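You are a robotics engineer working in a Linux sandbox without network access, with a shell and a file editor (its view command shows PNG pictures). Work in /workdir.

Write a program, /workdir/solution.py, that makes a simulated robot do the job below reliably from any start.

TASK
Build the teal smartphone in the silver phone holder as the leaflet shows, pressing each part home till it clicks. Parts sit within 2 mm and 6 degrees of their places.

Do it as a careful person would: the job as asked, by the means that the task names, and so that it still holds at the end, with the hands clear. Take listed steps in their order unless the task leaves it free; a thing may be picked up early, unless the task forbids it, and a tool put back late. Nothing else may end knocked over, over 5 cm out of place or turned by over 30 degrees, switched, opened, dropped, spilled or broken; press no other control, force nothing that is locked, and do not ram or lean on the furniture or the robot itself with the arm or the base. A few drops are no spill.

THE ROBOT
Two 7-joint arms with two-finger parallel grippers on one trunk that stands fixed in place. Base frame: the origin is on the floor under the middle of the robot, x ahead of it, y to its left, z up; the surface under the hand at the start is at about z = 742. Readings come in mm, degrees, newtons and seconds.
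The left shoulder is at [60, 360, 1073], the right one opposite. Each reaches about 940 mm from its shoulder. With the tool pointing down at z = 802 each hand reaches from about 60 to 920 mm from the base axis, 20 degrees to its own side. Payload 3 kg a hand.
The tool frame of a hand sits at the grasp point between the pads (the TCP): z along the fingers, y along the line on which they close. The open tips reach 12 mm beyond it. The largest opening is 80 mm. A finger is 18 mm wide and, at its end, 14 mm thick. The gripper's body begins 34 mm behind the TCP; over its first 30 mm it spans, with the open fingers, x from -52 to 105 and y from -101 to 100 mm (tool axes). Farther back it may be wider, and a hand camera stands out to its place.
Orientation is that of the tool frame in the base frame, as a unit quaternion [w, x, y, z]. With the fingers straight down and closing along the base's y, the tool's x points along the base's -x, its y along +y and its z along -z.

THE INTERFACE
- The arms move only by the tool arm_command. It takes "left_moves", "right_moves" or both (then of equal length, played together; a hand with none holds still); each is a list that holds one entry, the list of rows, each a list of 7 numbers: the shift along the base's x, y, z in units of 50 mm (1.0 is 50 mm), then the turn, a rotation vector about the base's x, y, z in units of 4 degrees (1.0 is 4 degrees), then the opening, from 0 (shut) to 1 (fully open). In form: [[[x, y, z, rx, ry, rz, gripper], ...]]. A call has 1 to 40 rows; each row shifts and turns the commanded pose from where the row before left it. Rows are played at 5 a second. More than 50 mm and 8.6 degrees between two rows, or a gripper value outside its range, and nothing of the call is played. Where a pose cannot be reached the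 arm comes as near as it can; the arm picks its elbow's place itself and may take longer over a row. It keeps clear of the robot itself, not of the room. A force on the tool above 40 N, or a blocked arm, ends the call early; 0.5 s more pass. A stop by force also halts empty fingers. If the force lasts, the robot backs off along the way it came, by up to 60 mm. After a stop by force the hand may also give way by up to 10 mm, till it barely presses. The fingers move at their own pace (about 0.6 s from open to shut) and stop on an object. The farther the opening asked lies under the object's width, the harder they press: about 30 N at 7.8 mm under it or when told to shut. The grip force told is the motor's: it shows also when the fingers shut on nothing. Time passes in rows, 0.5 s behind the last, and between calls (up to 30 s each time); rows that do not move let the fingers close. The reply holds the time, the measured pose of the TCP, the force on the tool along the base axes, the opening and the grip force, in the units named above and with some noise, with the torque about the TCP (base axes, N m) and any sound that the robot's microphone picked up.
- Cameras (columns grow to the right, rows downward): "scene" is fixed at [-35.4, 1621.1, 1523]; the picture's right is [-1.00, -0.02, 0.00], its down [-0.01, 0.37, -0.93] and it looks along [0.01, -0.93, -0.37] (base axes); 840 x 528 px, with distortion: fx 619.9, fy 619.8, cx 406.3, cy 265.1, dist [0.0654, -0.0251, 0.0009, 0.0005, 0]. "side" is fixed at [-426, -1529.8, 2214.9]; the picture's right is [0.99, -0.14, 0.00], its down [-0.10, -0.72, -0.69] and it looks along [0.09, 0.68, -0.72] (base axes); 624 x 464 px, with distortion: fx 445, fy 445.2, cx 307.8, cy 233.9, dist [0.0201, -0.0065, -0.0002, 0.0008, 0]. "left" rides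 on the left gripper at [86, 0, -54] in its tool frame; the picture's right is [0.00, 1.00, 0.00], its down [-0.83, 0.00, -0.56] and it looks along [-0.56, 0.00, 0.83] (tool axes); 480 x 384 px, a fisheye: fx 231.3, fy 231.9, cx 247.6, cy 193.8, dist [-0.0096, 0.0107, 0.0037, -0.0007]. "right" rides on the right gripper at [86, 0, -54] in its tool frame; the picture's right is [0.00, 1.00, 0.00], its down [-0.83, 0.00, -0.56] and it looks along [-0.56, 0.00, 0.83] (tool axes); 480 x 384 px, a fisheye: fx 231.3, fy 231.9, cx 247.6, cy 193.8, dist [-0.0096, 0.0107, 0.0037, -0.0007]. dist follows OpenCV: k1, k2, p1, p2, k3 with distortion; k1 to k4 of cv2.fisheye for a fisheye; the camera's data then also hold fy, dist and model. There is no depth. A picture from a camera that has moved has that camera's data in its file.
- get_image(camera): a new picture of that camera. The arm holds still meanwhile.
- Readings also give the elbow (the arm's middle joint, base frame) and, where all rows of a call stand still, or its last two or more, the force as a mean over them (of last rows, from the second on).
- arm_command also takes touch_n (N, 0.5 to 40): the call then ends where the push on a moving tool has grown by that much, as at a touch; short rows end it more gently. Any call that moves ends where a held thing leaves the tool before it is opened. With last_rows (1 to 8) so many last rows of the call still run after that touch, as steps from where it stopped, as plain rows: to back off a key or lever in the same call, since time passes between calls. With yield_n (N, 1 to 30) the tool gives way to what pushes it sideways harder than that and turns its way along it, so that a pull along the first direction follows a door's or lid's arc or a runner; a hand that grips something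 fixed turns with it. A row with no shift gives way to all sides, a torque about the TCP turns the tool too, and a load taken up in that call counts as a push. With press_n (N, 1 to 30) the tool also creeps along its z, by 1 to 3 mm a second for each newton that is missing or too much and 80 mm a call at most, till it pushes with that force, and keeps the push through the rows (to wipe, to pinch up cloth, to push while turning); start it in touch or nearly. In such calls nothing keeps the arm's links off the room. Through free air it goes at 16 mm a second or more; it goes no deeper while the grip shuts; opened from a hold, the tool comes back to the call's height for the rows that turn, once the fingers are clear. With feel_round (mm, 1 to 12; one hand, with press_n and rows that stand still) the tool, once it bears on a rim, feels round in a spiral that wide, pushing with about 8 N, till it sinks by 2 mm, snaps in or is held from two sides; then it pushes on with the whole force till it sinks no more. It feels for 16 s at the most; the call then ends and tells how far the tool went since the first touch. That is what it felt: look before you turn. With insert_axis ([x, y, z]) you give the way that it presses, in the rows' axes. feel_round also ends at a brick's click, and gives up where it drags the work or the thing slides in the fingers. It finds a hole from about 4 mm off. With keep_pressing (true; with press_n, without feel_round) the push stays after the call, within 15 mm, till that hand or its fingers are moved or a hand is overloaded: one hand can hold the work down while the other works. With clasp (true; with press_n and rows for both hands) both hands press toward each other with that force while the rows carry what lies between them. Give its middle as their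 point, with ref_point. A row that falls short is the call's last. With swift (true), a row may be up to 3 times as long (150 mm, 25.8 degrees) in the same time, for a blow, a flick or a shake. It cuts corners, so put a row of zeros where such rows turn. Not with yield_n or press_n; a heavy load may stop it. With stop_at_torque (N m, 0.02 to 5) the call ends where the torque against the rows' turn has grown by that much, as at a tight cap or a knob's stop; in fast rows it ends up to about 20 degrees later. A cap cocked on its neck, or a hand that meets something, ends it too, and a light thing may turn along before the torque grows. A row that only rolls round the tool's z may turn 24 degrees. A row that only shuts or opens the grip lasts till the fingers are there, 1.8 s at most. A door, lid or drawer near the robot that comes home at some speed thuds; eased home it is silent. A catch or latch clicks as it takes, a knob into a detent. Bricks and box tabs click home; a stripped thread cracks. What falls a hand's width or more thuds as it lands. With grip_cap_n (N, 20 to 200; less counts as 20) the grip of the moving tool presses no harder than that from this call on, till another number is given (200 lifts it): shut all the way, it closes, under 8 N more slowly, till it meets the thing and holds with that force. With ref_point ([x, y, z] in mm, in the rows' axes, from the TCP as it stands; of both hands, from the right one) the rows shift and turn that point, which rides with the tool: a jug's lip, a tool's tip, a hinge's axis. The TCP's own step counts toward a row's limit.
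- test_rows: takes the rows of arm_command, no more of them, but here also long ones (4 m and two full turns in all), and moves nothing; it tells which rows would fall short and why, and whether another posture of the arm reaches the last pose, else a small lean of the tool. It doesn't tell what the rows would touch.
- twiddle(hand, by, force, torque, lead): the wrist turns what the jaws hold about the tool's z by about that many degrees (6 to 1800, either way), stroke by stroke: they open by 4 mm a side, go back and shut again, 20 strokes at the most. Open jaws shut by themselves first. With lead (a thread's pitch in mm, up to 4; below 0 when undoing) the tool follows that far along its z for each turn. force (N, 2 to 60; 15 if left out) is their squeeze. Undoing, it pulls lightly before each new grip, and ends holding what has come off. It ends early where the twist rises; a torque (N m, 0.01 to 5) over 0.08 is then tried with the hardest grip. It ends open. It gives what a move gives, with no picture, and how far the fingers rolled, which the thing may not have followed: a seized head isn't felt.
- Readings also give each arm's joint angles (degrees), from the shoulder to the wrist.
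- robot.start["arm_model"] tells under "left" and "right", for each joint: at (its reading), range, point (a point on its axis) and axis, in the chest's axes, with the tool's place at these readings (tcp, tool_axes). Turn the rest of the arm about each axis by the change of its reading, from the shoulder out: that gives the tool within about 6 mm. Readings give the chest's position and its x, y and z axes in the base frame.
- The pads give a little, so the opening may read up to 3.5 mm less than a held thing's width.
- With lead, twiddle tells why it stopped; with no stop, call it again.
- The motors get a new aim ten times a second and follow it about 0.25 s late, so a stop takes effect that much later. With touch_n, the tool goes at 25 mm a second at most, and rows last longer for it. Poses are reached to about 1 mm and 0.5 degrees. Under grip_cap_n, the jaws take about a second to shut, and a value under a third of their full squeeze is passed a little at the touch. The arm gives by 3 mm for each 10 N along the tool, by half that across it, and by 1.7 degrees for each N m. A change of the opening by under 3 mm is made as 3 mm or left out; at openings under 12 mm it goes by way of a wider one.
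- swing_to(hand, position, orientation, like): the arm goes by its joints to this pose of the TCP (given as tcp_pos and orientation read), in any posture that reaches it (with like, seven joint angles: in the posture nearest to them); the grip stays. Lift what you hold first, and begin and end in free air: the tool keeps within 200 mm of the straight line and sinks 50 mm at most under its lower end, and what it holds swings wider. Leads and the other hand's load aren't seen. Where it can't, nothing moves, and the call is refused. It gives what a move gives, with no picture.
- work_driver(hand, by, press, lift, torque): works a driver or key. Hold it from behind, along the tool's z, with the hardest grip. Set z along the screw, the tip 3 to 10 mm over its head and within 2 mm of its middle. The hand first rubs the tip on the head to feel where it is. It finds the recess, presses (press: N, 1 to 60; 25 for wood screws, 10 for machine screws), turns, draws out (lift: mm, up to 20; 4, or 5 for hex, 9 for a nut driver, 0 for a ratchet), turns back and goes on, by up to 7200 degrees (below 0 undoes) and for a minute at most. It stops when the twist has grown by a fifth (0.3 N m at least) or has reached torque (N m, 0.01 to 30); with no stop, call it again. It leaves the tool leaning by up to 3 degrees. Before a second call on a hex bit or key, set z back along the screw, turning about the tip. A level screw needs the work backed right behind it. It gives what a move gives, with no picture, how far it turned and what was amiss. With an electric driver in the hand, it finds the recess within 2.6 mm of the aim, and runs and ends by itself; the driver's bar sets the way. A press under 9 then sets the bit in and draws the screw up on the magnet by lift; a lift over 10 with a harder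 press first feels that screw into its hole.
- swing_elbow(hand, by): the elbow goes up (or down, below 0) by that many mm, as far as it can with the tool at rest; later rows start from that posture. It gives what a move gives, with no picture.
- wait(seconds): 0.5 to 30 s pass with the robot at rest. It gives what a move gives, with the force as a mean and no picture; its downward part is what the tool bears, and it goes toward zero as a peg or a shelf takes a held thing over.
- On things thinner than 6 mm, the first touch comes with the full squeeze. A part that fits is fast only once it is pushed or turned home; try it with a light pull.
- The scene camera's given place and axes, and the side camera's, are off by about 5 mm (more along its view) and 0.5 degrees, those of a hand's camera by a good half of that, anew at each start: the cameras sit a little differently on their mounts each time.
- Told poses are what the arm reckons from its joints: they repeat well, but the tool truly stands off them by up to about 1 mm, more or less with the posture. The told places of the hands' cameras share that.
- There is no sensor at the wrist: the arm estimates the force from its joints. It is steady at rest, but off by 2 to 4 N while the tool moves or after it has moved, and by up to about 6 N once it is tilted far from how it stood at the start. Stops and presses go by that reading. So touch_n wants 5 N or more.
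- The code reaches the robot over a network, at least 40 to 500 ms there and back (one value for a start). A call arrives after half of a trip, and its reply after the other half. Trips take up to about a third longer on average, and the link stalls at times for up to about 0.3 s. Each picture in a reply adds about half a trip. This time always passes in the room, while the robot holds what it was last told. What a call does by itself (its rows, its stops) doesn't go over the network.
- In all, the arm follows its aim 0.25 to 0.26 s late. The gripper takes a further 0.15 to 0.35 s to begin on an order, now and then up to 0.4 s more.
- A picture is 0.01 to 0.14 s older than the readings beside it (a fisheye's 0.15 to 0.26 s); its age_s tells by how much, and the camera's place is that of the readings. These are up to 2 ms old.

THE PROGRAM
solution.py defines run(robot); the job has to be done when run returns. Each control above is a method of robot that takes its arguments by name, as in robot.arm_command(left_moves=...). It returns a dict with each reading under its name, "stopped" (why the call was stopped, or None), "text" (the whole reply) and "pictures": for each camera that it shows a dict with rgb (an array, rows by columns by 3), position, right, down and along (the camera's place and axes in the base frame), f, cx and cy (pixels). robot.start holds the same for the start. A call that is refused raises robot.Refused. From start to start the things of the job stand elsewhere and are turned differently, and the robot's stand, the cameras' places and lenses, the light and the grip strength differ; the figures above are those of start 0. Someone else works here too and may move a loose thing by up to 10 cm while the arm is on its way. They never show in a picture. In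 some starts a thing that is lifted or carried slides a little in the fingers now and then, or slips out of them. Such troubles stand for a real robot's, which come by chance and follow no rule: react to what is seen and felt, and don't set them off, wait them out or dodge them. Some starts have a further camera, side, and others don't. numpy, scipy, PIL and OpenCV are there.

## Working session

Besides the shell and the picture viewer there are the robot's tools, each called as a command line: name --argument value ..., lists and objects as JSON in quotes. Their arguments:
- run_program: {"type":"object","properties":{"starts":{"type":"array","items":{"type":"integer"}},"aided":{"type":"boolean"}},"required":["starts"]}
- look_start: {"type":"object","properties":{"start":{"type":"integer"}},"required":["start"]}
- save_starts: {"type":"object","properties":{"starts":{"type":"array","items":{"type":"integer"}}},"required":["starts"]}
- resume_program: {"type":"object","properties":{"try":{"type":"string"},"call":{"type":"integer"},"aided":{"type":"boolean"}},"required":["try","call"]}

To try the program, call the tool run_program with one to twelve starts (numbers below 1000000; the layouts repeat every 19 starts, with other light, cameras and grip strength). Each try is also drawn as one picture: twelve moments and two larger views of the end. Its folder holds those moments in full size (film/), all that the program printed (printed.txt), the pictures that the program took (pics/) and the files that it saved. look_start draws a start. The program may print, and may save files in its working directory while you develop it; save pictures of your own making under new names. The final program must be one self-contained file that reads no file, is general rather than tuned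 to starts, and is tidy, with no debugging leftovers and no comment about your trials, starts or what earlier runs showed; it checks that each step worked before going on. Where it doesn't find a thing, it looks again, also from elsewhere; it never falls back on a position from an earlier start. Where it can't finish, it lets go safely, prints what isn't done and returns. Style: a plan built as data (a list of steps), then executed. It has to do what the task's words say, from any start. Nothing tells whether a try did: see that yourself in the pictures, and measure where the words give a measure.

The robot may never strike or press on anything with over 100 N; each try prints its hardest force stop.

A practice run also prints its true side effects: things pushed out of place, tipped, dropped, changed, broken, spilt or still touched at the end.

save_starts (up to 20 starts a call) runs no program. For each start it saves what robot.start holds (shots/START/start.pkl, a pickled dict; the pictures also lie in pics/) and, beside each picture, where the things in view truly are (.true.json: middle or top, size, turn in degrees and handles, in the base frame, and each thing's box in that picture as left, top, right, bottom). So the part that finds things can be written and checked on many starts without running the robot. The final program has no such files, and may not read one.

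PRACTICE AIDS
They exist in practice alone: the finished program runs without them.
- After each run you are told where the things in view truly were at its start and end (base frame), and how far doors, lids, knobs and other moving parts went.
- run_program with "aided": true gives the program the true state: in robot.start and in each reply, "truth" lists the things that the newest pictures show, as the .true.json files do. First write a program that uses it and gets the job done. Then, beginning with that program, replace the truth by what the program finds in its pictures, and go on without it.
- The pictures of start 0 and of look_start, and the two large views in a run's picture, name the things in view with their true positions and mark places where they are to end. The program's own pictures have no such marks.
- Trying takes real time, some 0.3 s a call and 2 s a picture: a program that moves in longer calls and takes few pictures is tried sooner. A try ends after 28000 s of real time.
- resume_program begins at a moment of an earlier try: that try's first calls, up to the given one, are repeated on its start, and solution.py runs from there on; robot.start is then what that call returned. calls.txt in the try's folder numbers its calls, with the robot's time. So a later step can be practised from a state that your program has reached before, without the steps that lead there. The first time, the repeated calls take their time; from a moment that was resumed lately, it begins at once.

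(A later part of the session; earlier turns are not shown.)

run_program --starts '[2,8,14,5]' --aided true

```text
start 2: the program ran to its end; ended at 1664 s after 1203 calls; force stops 0; side effects: none; picture: runs/018_start2/film.png
truly, at the start (base frame, mm): phone frame middle [580.0, 172.0, 745.0], turned 120.0 degrees; main board middle [737.0, 28.0, 756.0], turned -87.0 degrees; charging board middle [511.0, -103.0, 745.0], turned 4.0 degrees; processor shield middle [540.0, -463.0, 744.0], turned 56.0 degrees; earpiece middle [493.0, 2.0, 745.0], turned -83.0 degrees; main camera middle [522.0, -171.0, 745.0], turned 63.0 degrees; wide camera middle [588.0, -471.0, 745.0], turned 24.0 degrees; zoom camera middle [708.0, -314.0, 745.0], turned 48.0 degrees; loudspeaker middle [536.0, -353.0, 745.0], turned -179.0 degrees; vibration unit middle [589.0, -60.0, 744.0], turned -1.0 degrees; headphone port middle [604.0, -598.0, 745.0], turned -41.0 degrees; slim battery middle [733.0, 118.0, 756.0], turned -87.0 degrees; back cover middle [618.0, 33.0, 748.0], turned 82.0 degrees; lens cap middle [481.0, -423.0, 743.0], turned 23.0 degrees; lens cap middle [561.0, -530.0, 744.0], turned 84.0 degrees; fingerprint reader middle [587.0, -357.0, 744.0], turned -129.0 degrees
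truly, at the end (base frame, mm): phone frame middle [680.0, -180.0, 759.0], turned -90.0 degrees; main board middle [716.0, -180.0, 762.0], turned -89.0 degrees; charging board middle [625.0, -180.0, 762.0], turned -90.0 degrees; processor shield middle [706.0, -164.0, 763.0], turned 90.0 degrees; radio shield middle [706.0, -196.0, 763.0], turned 90.0 degrees; main camera middle [727.0, -164.0, 764.0], turned 90.0 degrees; loudspeaker middle [625.0, -165.0, 764.0], turned -89.0 degrees; slim battery middle [668.0, -242.0, 750.0], turned -91.0 degrees; back cover middle [618.0, 33.0, 748.0], turned 82.0 degrees; lens cap middle [481.0, -423.0, 743.0], turned 23.0 degrees; fingerprint reader middle [587.0, -357.0, 744.0], turned -129.0 degrees; cleaning caddy middle [535.0, 465.0, 757.0], turned -90.0 degrees; swab tube middle [717.0, 435.0, 784.0], turned -90.0 degrees; dust brush middle [715.0, 375.0, 793.0], turned -90.0 degrees; screen cleaner bottle middle [720.0, 565.0, 791.0], turned -90.0 degrees; spray cap middle [720.0, 500.0, 756.0], turned -90.0 degrees
battery: the right hand was stopped: stopped in row 18 (right hand): the held thing left the tool; the commanded pose is now the measured one; trying again
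battery: there is no way to grip the battery; trying again
battery: there is no way to grip the battery; trying again
battery: there is no way to grip the battery; trying again
battery: there is no way to grip the battery; trying again
battery: there is no way to grip the battery; trying again
battery: there is no way to grip the battery; trying again
battery: there is no way to grip the battery; trying again
battery: there is no way to grip the battery; trying again
battery: there is no way to grip the battery; trying again
battery: there is no way to grip the battery; trying again
battery: there is no way to grip the battery; trying again
battery: there is no way to grip the battery; trying again
Giving up: the battery did not go home
Not fitted: battery, back cover, lens cap, lens cap, lens cap, fingerprint reader
phon:6 char:6 main:6 earp:18 radi:9 proc:6 wide:6 main:6 zoom:6 loud:6 vibr:6 head:9 {'snap': 11} t 1663.6 real 1079 cpu 215

start 8: the program ran to its end; ended at 2000 s after 1407 calls; force stops 0; side effects: none; picture: runs/018_start8/film.png
truly, at the start (base frame, mm): phone frame middle [443.0, 70.0, 745.0], turned 151.0 degrees; main board middle [622.0, 194.0, 756.0], turned -96.0 degrees; charging board middle [510.0, -169.0, 745.0], turned -101.0 degrees; processor shield middle [421.0, -130.0, 744.0], turned -32.0 degrees; radio shield middle [529.0, -86.0, 744.0], turned 32.0 degrees; earpiece middle [450.0, -335.0, 745.0], turned 102.0 degrees; main camera middle [651.0, -297.0, 745.0], turned 81.0 degrees; wide camera middle [656.0, -369.0, 745.0], turned 18.0 degrees; zoom camera middle [714.0, -173.0, 745.0], turned 42.0 degrees; loudspeaker middle [590.0, -182.0, 745.0], turned 159.0 degrees; vibration unit middle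 [587.0, 31.0, 744.0], turned 59.0 degrees; headphone port middle [652.0, -212.0, 745.0], turned 57.0 degrees; slim battery middle [632.0, 283.0, 756.0], turned -96.0 degrees; back cover middle [474.0, 282.0, 748.0], turned 47.0 degrees; lens cap middle [593.0, -348.0, 744.0], turned -127.0 degrees; lens cap middle [636.0, -154.0, 744.0], turned 24.0 degrees
truly, at the end (base frame, mm): phone frame middle [580.0, -30.0, 759.0], turned -90.0 degrees; main board middle [616.0, -30.0, 762.0], turned -90.0 degrees; charging board middle [525.0, -30.0, 762.0], turned -90.0 degrees; main camera middle [626.0, -14.0, 764.0], turned 90.0 degrees; wide camera middle [626.0, -30.0, 764.0], turned -1.0 degrees; zoom camera middle [626.0, -46.0, 764.0], turned 90.0 degrees; slim battery middle [566.0, -30.0, 762.0], turned -89.0 degrees; back cover middle [580.0, -30.0, 765.0], turned -90.0 degrees; lens cap middle [626.0, -30.0, 772.0], turned -91.0 degrees; lens cap middle [626.0, -14.0, 772.0], turned 39.0 degrees; lens cap middle [626.0, -46.0, 772.0], turned 42.0 degrees; fingerprint reader middle [596.0, -30.0, 772.0], turned -26.0 degrees; cleaning caddy middle [435.0, 615.0, 757.0], turned -90.0 degrees; dust brush middle [615.0, 525.0, 793.0], turned -90.0 degrees; swab tube middle [617.0, 585.0, 784.0], turned -90.0 degrees; spray cap middle [620.0, 650.0, 756.0], turned -90.0 degrees
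The phone is built.
phon:6 char:6 main:6 earp:6 radi:9 proc:11 wide:6 main:6 zoom:9 loud:6 vibr:9 head:6 batt:10 back:6 lens:6 lens:6 lens:6 fing:6 {'snap': 17} t 1999.8 real 1203 cpu 189

start 14: the program ran to its end; ended at 6923 s after 4812 calls; force stops 3, the hardest at 42 N; side effects: none; picture: runs/018_start14/film.png
truly, at the start (base frame, mm): phone frame middle [443.0, 339.0, 745.0], turned -92.0 degrees; main board middle [604.0, 230.0, 756.0], turned -105.0 degrees; charging board middle [431.0, -76.0, 750.0], turned -29.0 degrees; processor shield middle [581.0, -301.0, 744.0], turned 39.0 degrees; radio shield middle [381.0, -121.0, 744.0], turned 69.0 degrees; earpiece middle [546.0, -159.0, 745.0], turned -157.0 degrees; main camera middle [571.0, -121.0, 745.0], turned -31.0 degrees; wide camera middle [482.0, -274.0, 745.0], turned -49.0 degrees; zoom camera middle [649.0, 53.0, 745.0], turned -22.0 degrees; loudspeaker middle [613.0, -133.0, 745.0], turned 47.0 degrees; vibration unit middle [347.0, -363.0, 744.0], turned 63.0 degrees; headphone port middle [606.0, -247.0, 745.0], turned -55.0 degrees; slim battery middle [627.0, 317.0, 756.0], turned -105.0 degrees; back cover middle [423.0, 70.0, 748.0], turned 119.0 degrees; lens cap middle [504.0, -143.0, 744.0], turned 34.0 degrees; lens cap middle [413.0, -169.0, 744.0], turned 106.0 degrees
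truly, at the end (base frame, mm): phone frame middle [532.0, -33.0, 761.0], turned -93.0 degrees; main board middle [568.0, -35.0, 765.0], turned -93.0 degrees; charging board middle [477.0, -30.0, 762.0], turned -93.0 degrees; processor shield middle [581.0, -301.0, 744.0], turned 39.0 degrees; radio shield middle [381.0, -121.0, 744.0], turned 69.0 degrees; earpiece middle [594.0, -36.0, 766.0], turned -93.0 degrees; main camera middle [571.0, -121.0, 745.0], turned -31.0 degrees; wide camera middle [482.0, -274.0, 745.0], turned -49.0 degrees; zoom camera middle [649.0, 53.0, 745.0], turned -22.0 degrees; loudspeaker middle [613.0, -133.0, 745.0], turned 47.0 degrees; vibration unit middle [347.0, -363.0, 744.0], turned 63.0 degrees; slim battery middle [627.0, 316.0, 756.0], turned -105.0 degrees; back cover middle [423.0, 70.0, 748.0], turned 119.0 degrees; lens cap middle [504.0, -143.0, 744.0], turned 34.0 degrees; lens cap middle [647.0, -56.0, 744.0], turned -61.0 degrees; lens cap middle [413.0, -169.0, 744.0], turned 106.0 degrees
earpiece: the left hand was stopped: stopped in row 1 (left hand): the force on the tool passed its limit at 40 N (the readings are from after the stop); the commanded pose is now the measured one; trying again
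earpiece: the left hand was stopped: stopped in row 1 (left hand): the force on the tool passed its limit at 40 N (the readings are from after the stop); the commanded pose is now the measured one; trying again
earpiece: the left hand was stopped: stopped in row 1 (left hand): the force on the tool passed its limit at 42 N (the readings are from after the stop); the commanded pose is now the measured one; trying again
earpiece: the left hand was stopped: stopped in row 3 (left hand): the held thing left the tool; the commanded pose is now the measured one; trying again
earpiece: it was not found; trying again
earpiece: it was not found; trying again
earpiece: it was not found; trying again
earpiece: it was not found; trying again
earpiece: it was not found; trying again
earpiece: it was not found; trying again
earpiece: it was not found; trying again
earpiece: it was not found; trying again
Giving up: the earpiece did not go home
Not fitted: earpiece, radio shield, processor shield, wide camera, main camera, zoom camera, loudspeaker, vibration unit, headphone port, battery, back cover, lens cap, lens cap, lens cap, fingerprint reader
phon:11 char:6 main:6 {'snap': 3} t 6922.4 real 4456 cpu 1023

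start 5: the program ran to its end; ended at 2086 s after 1422 calls; force stops 1, the hardest at 40 N; side effects: none; picture: runs/018_start5/film.png
truly, at the start (base frame, mm): phone frame middle [415.0, -47.0, 745.0], turned -88.0 degrees; main board middle [571.0, 32.0, 756.0], turned -76.0 degrees; charging board middle [392.0, -51.0, 749.0], turned -32.0 degrees; processor shield middle [325.0, -223.0, 742.0], turned -98.0 degrees; radio shield middle [359.0, -305.0, 744.0], turned 86.0 degrees; earpiece middle [362.0, -449.0, 745.0], turned 33.0 degrees; main camera middle [436.0, -365.0, 745.0], turned 22.0 degrees; wide camera middle [406.0, -467.0, 745.0], turned 12.0 degrees; zoom camera middle [422.0, -304.0, 745.0], turned -50.0 degrees; loudspeaker middle [517.0, -326.0, 745.0], turned 80.0 degrees; vibration unit middle [405.0, -130.0, 744.0], turned -125.0 degrees; headphone port middle [402.0, -350.0, 745.0], turned 14.0 degrees; slim battery middle [550.0, 120.0, 756.0], turned -76.0 degrees; back cover middle [425.0, 151.0, 748.0], turned -66.0 degrees; lens cap middle [347.0, -185.0, 744.0], turned -77.0 degrees; lens cap middle [655.0, -473.0, 744.0], turned 149.0 degrees
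truly, at the end (base frame, mm): phone frame middle [530.0, -180.0, 759.0], turned -90.0 degrees; main board middle [566.0, -180.0, 762.0], turned -91.0 degrees; charging board middle [475.0, -180.0, 762.0], turned -90.0 degrees; slim battery middle [516.0, -180.0, 762.0], turned -90.0 degrees; back cover middle [530.0, -180.0, 765.0], turned -90.0 degrees; lens cap middle [576.0, -196.0, 772.0], turned -65.0 degrees; lens cap middle [576.0, -164.0, 772.0], turned -167.0 degrees; lens cap middle [576.0, -180.0, 772.0], turned 106.0 degrees; fingerprint reader middle [546.0, -180.0, 772.0], turned 167.0 degrees; cleaning caddy middle [385.0, 465.0, 757.0], turned -90.0 degrees; swab tube middle [567.0, 435.0, 784.0], turned -90.0 degrees; dust brush middle [565.0, 375.0, 793.0], turned -90.0 degrees; spray cap middle [570.0, 500.0, 756.0], turned -90.0 degrees; leaflet middle [733.0, 680.0, 875.0], turned -90.0 degrees
charging board: the right hand was stopped: stopped in row 8 (right hand): the held thing left the tool; the commanded pose is now the measured one; trying again
vibration unit: the right hand was stopped: stopped in row 1 (right hand): the force on the tool passed its limit at 40 N (the readings are from after the stop); the commanded pose is now the measured one; trying again
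The phone is built.
phon:11 char:19 main:6 earp:6 radi:6 proc:9 wide:6 main:6 zoom:6 loud:10 vibr:11 head:6 batt:6 back:6 lens:6 lens:6 lens:6 fing:6 {'snap': 17} t 2085.4 real 1265 cpu 188
```

```bash
cd /workdir; sed -n '1,110p' runs/018_start14/events.txt | cut -c1-200 | grep -v seek
```

```text
10 cal left [-1.96  0.1   1.19 -0.2  -0.34 -0.11] [530.9, -28.2, 742.0, -89.9, 0.0] [693.6, -26.2, 742.0, 0.1, 58.0]
16 cal right [ 2.66 -1.   -1.83  0.16  0.08 -0.15] [530.0, -29.8, 742.0, -89.9, 0.0] [693.6, -26.2, 742.0, 0.1, 58.0]
31   gather [('lens c', 414.0, -169.0, 1.43), ('lens c', 504.0, -144.0, 1.3), ('headph', 606.0, -247.0, 1.54), ('main c', 572.0, -121.0, 1.37), ('radio ', 381.0, -121.0, 1.39), ('lens c', 647.0, -57.0
31    sink 12.5/0 11.5/0 10.7/-1 9.4/-0 8.5/-0 6.9/-0 6.0/0 6.0/3 6.0/9 xy [-0.1  0.1] F [-1.  2.]
31 datum left 0.0
31    sink 12.7/-0 11.7/-0 10.8/-0 9.9/-0 8.4/-0 7.2/-0 5.6/1 5.6/2 5.6/5 xy [ 0.1 -0.1] F [-1.  0.]
31 datum right -0.4
31 == phone frame t 232.1 real 207 n 99
33   measure left phone  > phone frame True [-0.6, 1.35, 0.0] [443.6, 341.0, 742.3, -91.8, 0.0] ([443.0, 339.0], 742.0, -92.0, 0)
35   measure right chargi > charging board True [-11.7, 1.3, -0.02] [431.1, -74.6, 747.0, -29.2, 27.6] ([431.0, -76.0], 742.0, -29.0, 28)
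35    sink 3.6/1 2.0/2 0.8/1 0.1/1 xy [0. 0.] F [-1.  1.]
35   pick charging board cost 1.0 hold [0.0, -4.4, 3.1, 90.0, 0.0] seatyaw False 7.5 15.5 w 7.0
36    sink 10.4/0 10.1/1 8.4/1 7.1/0 6.2/0 4.6/1 4.4/3 4.3/6 xy [ 0.2 -0. ] F [-1.  1.]
36   put down [429.7, -229.8, 787.8, 109.4, 0.3]
38   measure left phone  > phone frame True [-4.97, 1.46, 0.0] [443.7, 341.1, 742.0, -91.8, 0.0] ([443.0, 339.0], 742.0, -92.0, 0)
38    sink 3.6/-1 2.4/-1 1.0/-1 -0.1/-2 xy [0.2 0.6] F [-1.  1.]
38   pick phone frame cost 0.2 hold [0.0, 0.0, 1.3, 90.0, 0.0] seatyaw 90 60.0 68.0 w 59.0
40    phone [ 0.62  2.36 -0.06] []
40    hold [-0.24  1.09  0.06  0.    0.01 -0.04]
40    sink 3.1/-0 2.1/-1 1.6/0 0.3/-1 0.1/1 xy [-0.1 -0.3] F [2. 0.]
42    phone [ 0.02 -0.69  0.01] []
42   measure left phone  > phone frame True [0.1, 1.48, 0.3] ('SEAT', [0.0, -0.2, -0.0, 0.1, 0.2], 'off 0.20') ([530.0, -30.0], 756.0, -90.0, 0)
42   press [0.0, 0.0, 3.3, 90.0, 0.0] 0
42    sink 5.2/-0 4.1/-0 3.1/1 2.6/3 2.3/6 2.2/10 xy [-0.4 -0.1] F [-2.  2.]
42 == charging board t 381.6 real 301 n 183
44   measure left chargi > charging board True [-0.21, 1.57, 0.0] [429.6, -223.5, 741.9, 19.3, 0.0] ([429.0, -225.0], 742.0, 19.0, 0)
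44    sink 3.4/0 2.3/2 1.3/2 -0.1/3 xy [ 0.  -0.1] F [0. 0.]
44   pick charging board cost 0.4 hold [0.0, -4.4, 3.1, -90.0, 0.0] seatyaw -90 7.5 15.5 w 7.0
46    phone [-0.34 -0.27 -0.1 ] [-0.05 -0.12  0.07]
46    hold [ 1.36 -0.4   0.    0.    0.   -0.73]
46    sink 3.7/0 2.6/0 1.6/-1 0.2/-2 -0.1/-2 xy [ 0.5 -0.2] F [-1.  1.]
48    phone [ 0.55  0.07 -0.09] [-0.12 -0.18  0.07]
48   measure left chargi > charging board True [0.0, 1.25, 0.49] ('SEAT', [-0.1, 0.2, 0.7, 0.7, 0.0], 'off 0.29') ([475.0, -30.0], 760.0, -89.0, 0)
48   press [0.0, -4.4, 5.4, 0.0, 0.0] 0
48    sink 5.3/-0 4.2/0 4.0/3 3.8/5 3.7/10 3.5/14 2.6/15snap xy [ 0.1 -0.7] F [0. 1.]
48 == main board t 442.7 real 341 n 225
50   measure left main b > main board True [0.49, 1.18, -0.08] [603.7, 231.7, 753.1, -105.0, 0.0] ([604.0, 230.0], 753.0, -105.0, 0)
50    sink 4.8/1 3.3/2 1.9/4 0.9/3 -0.3/2 xy [-0.8  0.1] F [-0.  1.]
50   pick main board cost 0.1 hold [0.5, -10.0, 3.2, 0.0, 0.0] seatyaw 0 14.0 22.0 w 12.9
52    phone [0.29 0.17 0.19] [ 0.01 -0.18  0.06]
52    hold [-0.13 -0.59 -0.01 -0.    0.   -0.64]
52    sink 3.8/-1 2.7/-0 1.2/-0 0.1/-0 xy [-0.1 -0.2] F [3. 1.]
54    phone [-0.18  0.24 -0.1 ] [ 0.07 -0.11  0.06]
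54   measure left main b > main board True [0.13, 1.24, 0.28] ('SEAT', [0.1, 0.2, 1.4, 0.9, 0.0], 'off 0.34') ([567.0, -30.0], 760.0, -89.0, 0)
54   press [0.5, -10.0, 6.0, 0.0, 0.0] 0
54    sink 5.4/0 4.2/0 3.6/0 3.5/4 3.4/6 3.4/11 3.3/15 2.5/18snap xy [-0.1 -0.1] F [-3.  5.]
54 == earpiece t 511.9 real 383 n 270
56   measure left earpie > earpiece True [1.79, -0.36, 0.0] [546.7, -157.3, 742.0, 22.7, 0.0] ([546.0, -159.0], 742.0, -157.0, 0)
56    sink 10.5/0 8.6/1 7.4/0 6.2/1 5.2/1 4.2/1 3.4/2 3.4/5 3.4/9 xy [0.  0.3] F [-2.  5.]
56   pick earpiece cost 1.1 hold [0.0, 0.0, 2.1, 180.0, 0.0] seatyaw 0 7.4 15.4 w 6.3
58    phone [-0.09 -0.12  0.07] [ 0.1  -0.25  0.03]
58    hold [-0.84 -0.81  0.    0.   -0.   -0.  ]
58    sink 3.6/-1 2.7/-1 1.2/-1 -0.1/0 xy [-0.4 -0. ] F [-1. -2.]
60    phone [0.08 0.17 0.04] [ 0.17 -0.25  0.04]
60   measure left earpie > earpiece True [1.69, -0.48, 0.2] ('SEAT', [-0.3, 0.0, 1.7, 179.4, 0.3], 'off 0.29') ([593.0, -30.0], 760.0, -90.0, 0)
60   press [0.0, -19.3, 6.0, -0.0, 0.0] 24.5
60   ! move the left hand was stopped: stopped in row 1 (left hand): the force on the tool passed its limit at 40 N (the readings are from after the stop); the commanded pose is now the measured one
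60   ! sink the left hand was stopped: stopped in row 1 (left hand): the force on the tool passed its limit at 40 N (the readings are from after the stop); the commanded pose is now the measured one
62    phone [ 0.05  0.01 -0.13] [ 0.21 -0.25 -0.02]
62   measure left earpie > earpiece True [1.74, -0.36, 0.4] ('SEAT', [-0.1, 0.1, 0.3, 179.8, 0.3], 'off 0.11') ([593.0, -30.0], 759.0, -90.0, 0)
62   press [0.0, -19.2, 6.0, 0.0, 0.0] 24.5
62   ! move the left hand was stopped: stopped in row 1 (left hand): the force on the tool passed its limit at 40 N (the readings are from after the stop); the commanded pose is now the measured one
62   ! sink the left hand was stopped: stopped in row 1 (left hand): the force on the tool passed its limit at 40 N (the readings are from after the stop); the commanded pose is now the measured one
64    phone [-0.08 -0.01  0.04] [ 0.23 -0.19  0.  ]
64   measure left earpie > earpiece True [1.73, -0.27, 0.43] ('SEAT', [0.1, -0.1, 0.4, -179.2, 0.3], 'off 0.17') ([593.0, -30.0], 759.0, -90.0, 0)
64   press [0.0, -19.3, 6.0, 0.0, 0.0] 24.5
64   ! move the left hand was stopped: stopped in row 1 (left hand): the force on the tool passed its limit at 42 N (the readings are from after the stop); the commanded pose is now the measured one
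64   ! sink the left hand was stopped: stopped in row 1 (left hand): the force on the tool passed its limit at 42 N (the readings are from after the stop); the commanded pose is now the measured one
66    phone [0.04 0.09 0.04] [ 0.25 -0.19  0.01]
66   measure left earpie > earpiece True [1.73, -0.45, 0.41] ('SEAT', [-0.1, -0.1, 0.3, 179.6, 0.2], 'off 0.13') ([593.0, -30.0], 759.0, -90.0, 0)
66   press [0.0, -19.3, 6.0, -0.0, 0.0] 24.5
66    sink 2.0/10 1.9/14 1.9/17 1.8/21 1.8/26 1.7/31 1.7/31 1.7/35 2.0/38 xy [ 0.3 -0.4] F [-1.  2.]
68    phone [-0.54  0.11  0.11] [ 0.2  -0.16  0.11]
68   measure left earpie > earpiece True [1.73, 0.05, 0.45] ('SEAT', [-0.0, 0.0, 0.2, 179.6, 0.3], 'off 0.06') ([592.0, -29.0], 759.0, -90.0, 0)
68    sink 3.5/1 2.7/1 1.7/1 0.5/1 -0.5/1 xy [ 0.3 -0.4] F [0. 2.]
68   ! move the left hand was stopped: stopped in row 3 (left hand): the held thing left the tool; the commanded pose is now the measured one
68   ! pick the left hand was stopped: stopped in row 3 (left hand): the held thing left the tool; the commanded pose is now the measured one
70    phone [ 0.7   0.06 -0.11] [ 1.33 -0.85 -1.11]
70   measure left earpie > earpiece False [0.45, -0.41, -0.59] ('SEAT', [1.8, 0.9, 0.3, -179.3, 0.0], 'off 1.96') ([594.0, -36.0], 763.0, -93.0, 2)
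628   gather [('earpie', 876.0, -244.0, 0.56)]
630   gather [('earpie', 895.0, -274.0, 0.72)]
630   measure right earpie > earpiece False [0.0, 0.0, 0.0] [876.5, -244.2, 742.0, 0.0, 0.0] 
633   gather [('headph', 672.0, -260.0, 1.48)]
635   measure right earpie > earpiece False [-0.34, 0.1, -0.59] [891.2, -277.9, 742.2, 85.6, 0.0] 
683   gather [('earpie', 880.0, -246.0, 0.72)]
685   measure right earpie > earpiece False [0.0, 0.0, 0.0] [880.3, -245.6, 742.0, 0.0, 0.0] 
988   gather [('earpie', 877.0, -246.0, 0.68)]
990   gather [('vibrat', 894.0, -278.0, 0.77)]
990   measure right earpie > earpiece False [0.0, 0.0, 0.0] [876.6, -245.9, 742.0, 0.0, 0.0] ([594.0, -36.0], 763.0, -93.0, 2)
995   measure right vibrat > earpiece False [-0.3, 0.27, -0.47] [891.2, -280.1, 742.2, 86.3, 0.0] 
1448   ! do the earpiece did not go home
```

```bash
cd /workdir; for r in 017_start0 017_start3 018_start2 018_start8 018_start5; do echo "-- $r"; awk '/== earpiece/,/== radio/' runs/$r/events.txt | grep -E 'sink.*/[1-4][0-9]|!|measure|pick|hold|heard' | cut -c1-200; done; echo; grep -h snap runs/01[78]*/events.txt | grep -oE '/[0-9]+snap' | tr '\n' ' '
```

```text
-- 017_start0
53   measure right earpie > earpiece True [1.66, -0.3, 0.0] [647.4, -241.7, 742.0, 135.6, 0.0] ([647.0, -242.0], 742.0, 136.0, 0)
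53   pick earpiece cost 1.0 hold [0.0, 0.0, 2.1, -90.0, 0.0] seatyaw 90 15.0 23.0 w 14.0
54    hold [-1.53  0.08 -0.   -0.    0.    0.  ]
56   measure right earpie > earpiece True [1.65, -0.14, 0.21] ('SEAT', [-0.0, 0.7, 1.0, 179.0, 0.2], 'off 0.73') ([693.0, -79.0], 760.0, 90.0, 0)
56    sink 4.1/4 3.7/8 3.6/12 3.5/16 3.2/20 3.1/22 3.0/25 3.0/28 2.7/31snap xy [0.3 0.1] F [-2. -1.]
-- 017_start3
48   measure right earpie > earpiece True [1.89, -0.02, 0.0] [401.2, -118.4, 742.0, -1.5, 0.0] ([400.0, -118.0], 742.0, -2.0, 0)
48   pick earpiece cost 0.7 hold [0.0, 0.0, 2.1, 90.0, 0.0] seatyaw 90 15.0 23.0 w 13.9
49   ! check_hold it slid in the fingers
51   measure right earpie > earpiece True [1.87, -0.36, 0.0] [511.1, 19.5, 742.0, -4.9, 0.0] ([510.0, 20.0], 742.0, -5.0, 0)
51    sink 10.1/-1 9.3/-1 7.6/-1 6.4/-0 5.2/-0 4.1/-0 3.8/2 3.7/5 3.7/10 xy [0.1 0.3] F [-2. -2.]
51   pick earpiece cost 0.7 hold [0.0, 0.0, 2.1, 90.0, 0.0] seatyaw 90 15.0 23.0 w 13.9
52    hold [ 1.85  0.02  0.    0.   -0.    0.  ]
54   measure right earpie > earpiece True [1.75, -0.11, 0.2] ('SEAT', [0.2, 0.4, 1.5, 0.1, 0.3], 'off 0.42') ([593.0, -80.0], 760.0, -90.0, 0)
54    sink 4.5/-1 3.8/1 3.7/3 3.5/5 3.0/9 2.7/14 2.7/17 2.6/20 2.2/25snap xy [0.8 0.7] F [-2. -2.]
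-- 018_start2
51   measure right earpie > earpiece True [1.87, -0.2, 0.0] [493.6, 2.8, 742.0, 97.3, 0.0] ([493.0, 2.0], 742.0, -83.0, 0)
51   pick earpiece cost 1.0 hold [0.0, 0.0, 2.1, -90.0, 0.0] seatyaw 90 15.0 23.0 w 13.8
53    hold [ 1.54  0.61  0.   -0.   -0.    0.  ]
55   measure right earpie > earpiece True [1.72, -0.14, 0.25] ('SEAT', [-0.1, 0.3, 1.5, 179.9, 0.1], 'off 0.28') ([743.0, -180.0], 760.0, -90.0, 0)
55    sink 3.0/12 2.8/16 2.8/17 2.8/21 2.7/25 2.7/29 2.7/32 2.7/36 2.7/38 xy [ 0.9 -0.1] F [-3. -1.]
57   measure right earpie > earpiece True [1.67, -0.09, 0.31] ('SEAT', [0.2, -0.4, 1.6, -178.1, 0.1], 'off 0.49') ([742.0, -181.0], 760.0, -89.0, 0)
57   pick earpiece cost 1.5 hold [0.0, 0.0, 2.9, -90.0, 0.0] seatyaw 90 15.0 23.0 w 13.8
59    hold [ 1.54  0.26  0.   -0.    0.    0.  ]
61   measure right earpie > earpiece True [1.72, -0.15, 0.24] ('SEAT', [-0.1, 0.3, 1.5, 179.2, 0.0], 'off 0.33') ([743.0, -180.0], 760.0, -90.0, 0)
61    sink 3.4/10 3.3/11 3.1/15 3.0/19 2.9/23 2.5/27 2.5/30 2.5/34 2.4/38 xy [1.2 0.4] F [-6. -3.]
63   measure right earpie > earpiece True [1.73, -0.18, 0.35] ('SEAT', [0.1, -0.6, 1.7, -179.7, 0.0], 'off 0.61') ([742.0, -180.0], 760.0, -91.0, 0)
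63   pick earpiece cost 1.5 hold [0.0, 0.0, 2.1, -90.0, 0.0] seatyaw 90 15.0 23.0 w 13.8
65    hold [ 0.68  0.48  0.    0.   -0.   -0.  ]
67   measure right earpie > earpiece True [1.78, -0.17, 0.32] ('SEAT', [0.2, 0.1, 1.3, 178.0, 0.4], 'off 0.25') ([743.0, -180.0], 760.0, -92.0, 0)
67    sink 3.9/5 3.5/8 3.3/11 3.2/14 3.0/18 2.7/21 2.7/25 2.6/28 2.4/31snap xy [1.1 0.3] F [-2. -2.]
-- 018_start8
51   measure right earpie > earpiece True [1.85, -0.57, 0.0] [450.8, -335.5, 742.0, 102.6, 0.0] ([450.0, -335.0], 742.0, 102.0, 0)
51   pick earpiece cost 0.8 hold [0.0, 0.0, 2.1, 0.0, 0.0] seatyaw 180 7.4 15.4 w 6.0
53    hold [ 1.9  -0.12 -0.    0.    0.   -0.  ]
55   measure right earpie > earpiece True [1.81, -0.35, 0.3] ('SEAT', [0.2, 0.2, 1.6, -178.7, 0.1], 'off 0.31') ([643.0, -30.0], 760.0, 90.0, 0)
55    sink 3.4/8 3.2/12 2.9/16 2.9/19 2.8/23 2.8/26 2.7/30 2.7/34 2.5/37snap xy [0.5 0.9] F [-3. -2.]
-- 018_start5
69   measure right earpie > earpiece True [1.87, -0.51, 0.0] [362.0, -449.2, 742.0, 32.1, 0.0] ([362.0, -449.0], 742.0, 33.0, 0)
69   pick earpiece cost 0.6 hold [0.0, 0.0, 2.1, 0.0, 0.0] seatyaw 180 7.4 15.4 w 6.2
71    hold [-1.7  -0.78 -0.    0.    0.   -0.  ]
73   measure right earpie > earpiece True [1.77, -0.45, 0.26] ('SEAT', [-0.2, 0.0, 1.1, 179.3, 0.1], 'off 0.25') ([593.0, -179.0], 760.0, 90.0, 0)
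73    sink 5.3/0 4.8/2 4.6/5 4.2/10 4.1/12 3.9/17 3.7/22 3.4/24snap xy [0.8 0.4] F [-1. -1.]

/17snap /18snap /31snap /17snap /15snap /15snap /16snap /16snap /15snap /13snap /15snap /16snap /15snap /20snap /25snap /15snap /16snap /15snap /15snap /13snap /14snap /15snap /17snap /16snap /15snap /18snap /17snap /16snap /31snap /14snap /14snap /14snap /14snap /15snap /15snap /16snap /15snap /14snap /17snap /24snap /16snap /13snap /15snap /16snap /14snap /18snap /14snap /15snap /18snap /22snap /13snap /15snap /16snap /16snap /12snap /18snap /37snap /14snap /17snap /14snap /14snap /15snap /14snap /16snap /13snap /21snap /22snap /16snap /14snap /15snap /16snap 
```

```bash
cd /workdir; awk '/== phone frame/,/== main board/' runs/018_start5/events.txt | grep -vE 'phone \[' | cut -c1-200;  awk '/== loud/,/== headph/' runs/018_start5/events.txt | grep -vE 'phone \[' | cut -c1-200; echo; awk '/== batt/,/== xx/' runs/018_start2/events.txt | head -20 | cut -c1-200; head -3 runs/018_start5/events.txt
```

```text
31 == phone frame t 251.3 real 219 n 98
33   measure right phone  > phone frame True [-1.14, 1.13, 0.08] [415.2, -48.0, 741.4, -88.4, 0.0] ([415.0, -47.0], 742.0, -88.0, 0)
35   measure right chargi > charging board True [0.08, 1.41, 0.1] [392.1, -52.3, 745.3, -32.7, 2.1] ([392.0, -51.0], 745.0, -32.0, 3)
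35    sink 3.8/0 2.8/-0 1.6/-0 1.0/2 0.9/5 xy [ 0.1 -0.3] F [-0. -0.]
35   pick charging board cost 0.0 hold [0.0, -4.4, 3.1, 180.0, 0.0] seatyaw False 12.4 20.4 w 11.8
36    sink 11.1/-1 10.1/-0 8.8/-0 7.3/-0 6.0/0 5.1/0 3.9/2 3.8/3 3.7/6 xy [0.3 0.1] F [-2.  0.]
36   put down [409.8, 40.5, 786.6, 48.7, 0.2]
38   measure right phone  > phone frame True [0.1, 1.39, 0.0] [414.9, -48.5, 741.4, -88.4, 0.0] ([415.0, -48.0], 742.0, -88.0, 0)
38    sink 4.1/-0 2.8/-1 1.7/-1 0.3/-1 0.3/-1 -0.2/1 xy [-0.   0.1] F [ 0. -1.]
38   pick phone frame cost 0.1 hold [0.0, 0.0, 1.3, 90.0, 0.0] seatyaw 90 60.0 68.0 w 58.9
40    hold [ 0.36  0.07  0.05 -0.    0.   -0.12]
40    sink 3.4/0 2.3/0 1.2/0 0.2/2 xy [-0.2  0.5] F [-0.  2.]
42   measure right phone  > phone frame True [0.0, 1.31, 0.18] ('SEAT', [-0.2, 0.1, -0.8, 0.2, 0.3], 'off 0.28') ([530.0, -180.0], 756.0, -90.0, 0)
42   press [0.0, 0.0, 3.3, 90.0, 0.0] 0
42    sink 5.7/-0 4.2/-0 3.3/-0 3.2/5 3.2/8 3.1/12 xy [0.4 0. ] F [-1.  0.]
42 == charging board t 385.4 real 298 n 181
44   measure right chargi > charging board True [0.18, 1.48, 0.0] [415.0, 38.0, 741.1, -131.7, 0.0] ([415.0, 39.0], 742.0, -131.0, 0)
44    sink 4.4/1 3.0/0 1.6/1 0.6/1 0.5/3 0.5/3 0.4/5 xy [0.2 0.2] F [-1.  3.]
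44   pick charging board cost 0.0 hold [0.0, -4.4, 3.1, 180.0, 0.0] seatyaw 180 12.4 20.4 w 11.8
45   ! move the right hand was stopped: stopped in row 8 (right hand): the held thing left the tool; the commanded pose is now the measured one
47   gather [('vibrat', 400.0, -147.0, 1.51)]
47   measure right chargi > charging board False [-8.1, -3.96, -3.21] [423.4, -153.3, 740.1, -92.9, 0.0] ([421.0, -100.0], 742.0, -97.0, 0)
50   seek charging board [421.1, -100.0, 742.0, -97.7, 0.0]
52   measure right chargi > charging board False [0.73, 0.81, -9.2] [424.6, -99.5, 742.2, -98.0, 0.0] ([357.0, -103.0], 742.0, -94.0, 0)
55   seek charging board [357.6, -103.4, 742.0, -94.4, 0.0]
57   measure right chargi > charging board True [1.12, 1.53, 0.0] [356.9, -103.8, 741.4, -94.8, 0.0] ([357.0, -103.0], 742.0, -94.0, 0)
57    sink 4.0/-0 2.5/-0 1.5/-0 0.8/1 0.6/3 0.5/5 0.3/12 xy [ 0.7 -0.5] F [-2. -0.]
57   pick charging board cost 0.0 hold [0.0, -4.4, 3.1, 180.0, 0.0] seatyaw 180 12.4 20.4 w 11.8
59    hold [-1.   -0.41 -0.    0.    0.   -0.42]
59    sink 3.7/0 2.6/-1 1.5/-1 0.3/0 0.3/0 0.1/2 xy [-0.2  0. ] F [ 1. -0.]
61   measure right chargi > charging board True [0.0, 1.26, 0.35] ('SEAT', [0.0, -0.2, 0.8, 0.2, 0.0], 'off 0.21') ([475.0, -180.0], 760.0, -90.0, 0)
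61   press [0.0, -4.4, 5.4, 180.0, 0.0] 0
61    sink 5.0/-0 4.8/2 4.7/5 4.5/10 3.4/14snap xy [ 0.2 -0.1] F [-1. -1.]
61 == main board t 550.2 real 402 n 269
106 == loudspeaker t 1193.9 real 754 n 685
108   measure right loudsp > loudspeaker True [1.73, 0.45, 0.0] [516.9, -325.7, 742.0, 79.2, 0.0] ([517.0, -326.0], 742.0, 80.0, 0)
108    sink 10.8/-1 9.9/-0 8.9/-0 7.4/-0 6.4/-0 5.6/-0 4.5/0 4.3/6 xy [-0.4  0.4] F [-4. -0.]
108   pick loudspeaker cost 0.0 hold [0.0, 0.0, 1.3, 0.0, 0.0] seatyaw 180 15.0 23.0 w 13.8
110    hold [-2.5  -0.83 -0.   -0.    0.    0.  ]
110    sink 3.6/-1 2.2/-1 1.9/2 1.7/4 1.7/7 xy [0.2 0.2] F [1. 0.]
112   measure right loudsp > loudspeaker True [1.67, 0.45, 0.12] ('SEAT', [-1.9, -0.1, 1.6, 179.7, 0.1], 'off 1.95') ([475.0, -163.0], 762.0, 90.0, 1)
112    sink 6.2/0 4.7/0 3.5/0 2.7/-0 1.2/0 0.1/0 xy [ 0.  -0.3] F [ 1. -1.]
112   pick loudspeaker cost 0.0 hold [0.0, 0.0, 1.3, 0.0, 0.0] seatyaw 180 15.0 23.0 w 13.8
114    hold [ 0.34 -0.55  0.   -0.   -0.   -0.  ]
114    sink 4.2/0 2.8/-0 1.9/1 0.3/1 0.3/1 0.1/3 xy [0.1 0.1] F [-1. -2.]
116   measure right loudsp > loudspeaker True [1.67, 0.66, 0.37] ('SEAT', [0.3, -0.1, 1.6, 179.7, 0.1], 'off 0.29') ([475.0, -165.0], 762.0, 89.0, 0)
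116   press [-0.0, -0.0, 6.1, 180.0, 0.0] 0
116    sink 5.6/0 5.1/3 5.0/6 4.8/9 4.6/14 3.5/18snap xy [-0.   0.3] F [-2.  0.]
116 == vibration unit t 1330.0 real 829 n 776
118   measure right vibrat > vibration unit True [1.6, -0.08, 0.0] [399.5, -146.6, 742.0, 141.6, 0.0] ([400.0, -146.0], 742.0, -38.0, 0)
118    sink 10.6/0 9.2/-1 7.7/-1 7.1/-0 5.7/0 4.8/0 4.5/3 4.5/6 xy [-0.2  0.2] F [1. 1.]
118   ! move the right hand was stopped: stopped in row 1 (right hand): the force on the tool passed its limit at 40 N (the readings are from after the stop); the commanded pose is now the measured on
118   ! pick the right hand was stopped: stopped in row 1 (right hand): the force on the tool passed its limit at 40 N (the readings are from after the stop); the commanded pose is now the measured on
120   measure right vibrat > vibration unit True [1.71, -0.24, 0.0] [400.1, -147.0, 742.0, 141.6, 0.0] ([400.0, -146.0], 742.0, -38.0, 0)
120    sink 10.5/-0 9.4/-0 8.4/-0 7.3/0 5.4/0 4.6/1 4.6/4 4.5/10 xy [-0.6 -0.2] F [-3. -1.]
120   pick vibration unit cost 0.0 hold [0.0, 0.0, 0.4, -90.0, 0.0] seatyaw False 8.0 16.0 w 6.8
121    sink 10.8/0 9.9/0 8.9/-0 7.2/0 6.3/0 5.3/-0 4.4/2 4.3/6 xy [0.3 0.3] F [-1.  0.]
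121   put down [429.4, -80.7, 787.0, 82.0, 0.1]
123   measure right vibrat > vibration unit True [1.6, 0.1, 0.0] [430.7, -80.5, 742.0, 171.9, 0.0] ([431.0, -80.0], 742.0, -8.0, 0)
123    sink 10.3/0 8.9/0 8.0/0 6.7/0 5.8/0 4.1/1 4.1/3 4.1/5 xy [-0.2  0.4] F [-2.  0.]
123   pick vibration unit cost 1.1 hold [-4.5, 0.0, 1.3, 0.0, 0.0] seatyaw 180 14.0 22.0 w 12.7
125    hold [ 0.05 -0.62 -0.    0.    0.    0.  ]
125    sink 4.2/-0 3.1/0 1.7/-1 1.0/1 0.9/2 0.8/4 0.6/10 xy [ 0.4 -0. ] F [-2. -1.]
127   measure right vibrat > vibration unit True [1.63, 0.41, 0.31] ('SEAT', [-0.3, -0.0, 1.4, -179.8, 0.3], 'off 0.30') ([476.0, -189.0], 762.0, -90.0, 0)
127   press [0.0, 0.0, 4.9, 180.0, 0.0] 0
127    sink 5.5/0 5.3/3 5.1/6 4.9/11 3.8/14snap xy [-0.1 -0.1] F [-3. -2.]
127 == headphone port t 1505.2 real 921 n 890

121 == battery t 1413.7 real 913 n 948
123   measure left batter > battery True [0.82, 0.93, -0.02] [732.4, 119.5, 752.7, -86.8, 0.0] ([733.0, 118.0], 753.0, -87.0, 0)
123    sink 6.1/1 4.7/1 3.0/1 2.0/2 1.3/2 -0.5/1 xy [ 0.4 -0.1] F [0. 0.]
123   pick battery cost 0.4 hold [0.0, 0.0, 1.8, 90.0, 0.0] seatyaw False 52.0 60.0 w 51.2
124    sink 10.6/0 9.1/1 8.2/2 7.2/1 5.7/1 4.7/1 3.5/2 3.2/3 3.1/6 xy [ 0.1 -0.5] F [ 0. -1.]
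124   put down [599.8, 120.7, 786.9, -114.0, 0.1]
126   measure right batter > battery True [0.07, 1.21, 0.0] [601.1, 120.7, 742.2, 155.6, 0.0] ([600.0, 120.0], 742.0, 155.0, 0)
126    sink 4.6/0 3.3/0 2.0/0 0.6/0 0.0/0 xy [-0.2 -0.1] F [-0. -0.]
126   pick battery cost 1.3 hold [0.0, 0.0, 2.6, -90.0, 0.0] seatyaw -90 52.0 60.0 w 51.2
127   ! move the right hand was stopped: stopped in row 18 (right hand): the held thing left the tool; the commanded pose is now the measured one
129   measure right batter > battery True [-3.45, 0.97, -0.04] [668.2, -241.0, 747.4, -91.3, 11.2] ([668.0, -242.0], 742.0, -91.0, 11)
131   measure right batter > battery True [-2.0, 0.94, -0.02] [668.0, -240.9, 748.2, -91.0, 11.7] ([668.0, -242.0], 742.0, -91.0, 11)
133   measure right batter > battery True [-6.46, 0.88, -0.01] [668.0, -241.1, 748.1, -91.1, 11.7] ([668.0, -242.0], 742.0, -91.0, 11)
135   measure right batter > battery True [-0.17, 0.92, -0.01] [668.1, -241.0, 748.0, -91.1, 11.7] ([668.0, -242.0], 742.0, -91.0, 11)
137   measure right batter > battery True [-1.42, 0.95, -0.02] [668.2, -241.0, 748.0, -91.0, 11.8] ([668.0, -242.0], 742.0, -91.0, 11)
139   measure right batter > battery True [-0.53, 0.98, -0.02] [668.1, -240.8, 747.6, -91.0, 11.9] ([668.0, -242.0], 742.0, -91.0, 11)
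141   measure right batter > battery True [-0.01, 0.92, -0.01] [668.0, -241.1, 748.1, -91.1, 11.8] ([668.0, -242.0], 742.0, -91.0, 11)
143   measure right batter > battery True [-2.73, 0.94, -0.02] [668.1, -240.9, 748.0, -91.2, 11.8] ([668.0, -242.0], 742.0, -91.0, 11)
145   measure right batter > battery True [-1.01, 0.94, -0.02] [668.2, -241.0, 747.8, -91.1, 11.6] ([668.0, -242.0], 742.0, -91.0, 11)
147   measure right batter > battery True [0.19, 0.96, -0.03] [668.1, -240.8, 747.6, -91.1, 11.6] ([668.0, -242.0], 742.0, -91.0, 11)
10 cal left [ 1.84  3.67  0.26 -0.48  0.14  0.09] [531.0, -180.2, 742.0, -90.0, 0.0] [682.8, -215.6, 742.0, 1.9, 58.0]
16 cal right [-0.25  0.28 -4.74 -0.04  0.08  0.34] [530.3, -179.5, 742.0, -90.4, 0.0] [682.8, -215.6, 742.0, 1.9, 58.0]
31   seek back cover [426.5, 150.4, 742.0, -66.4, 0.0]
```

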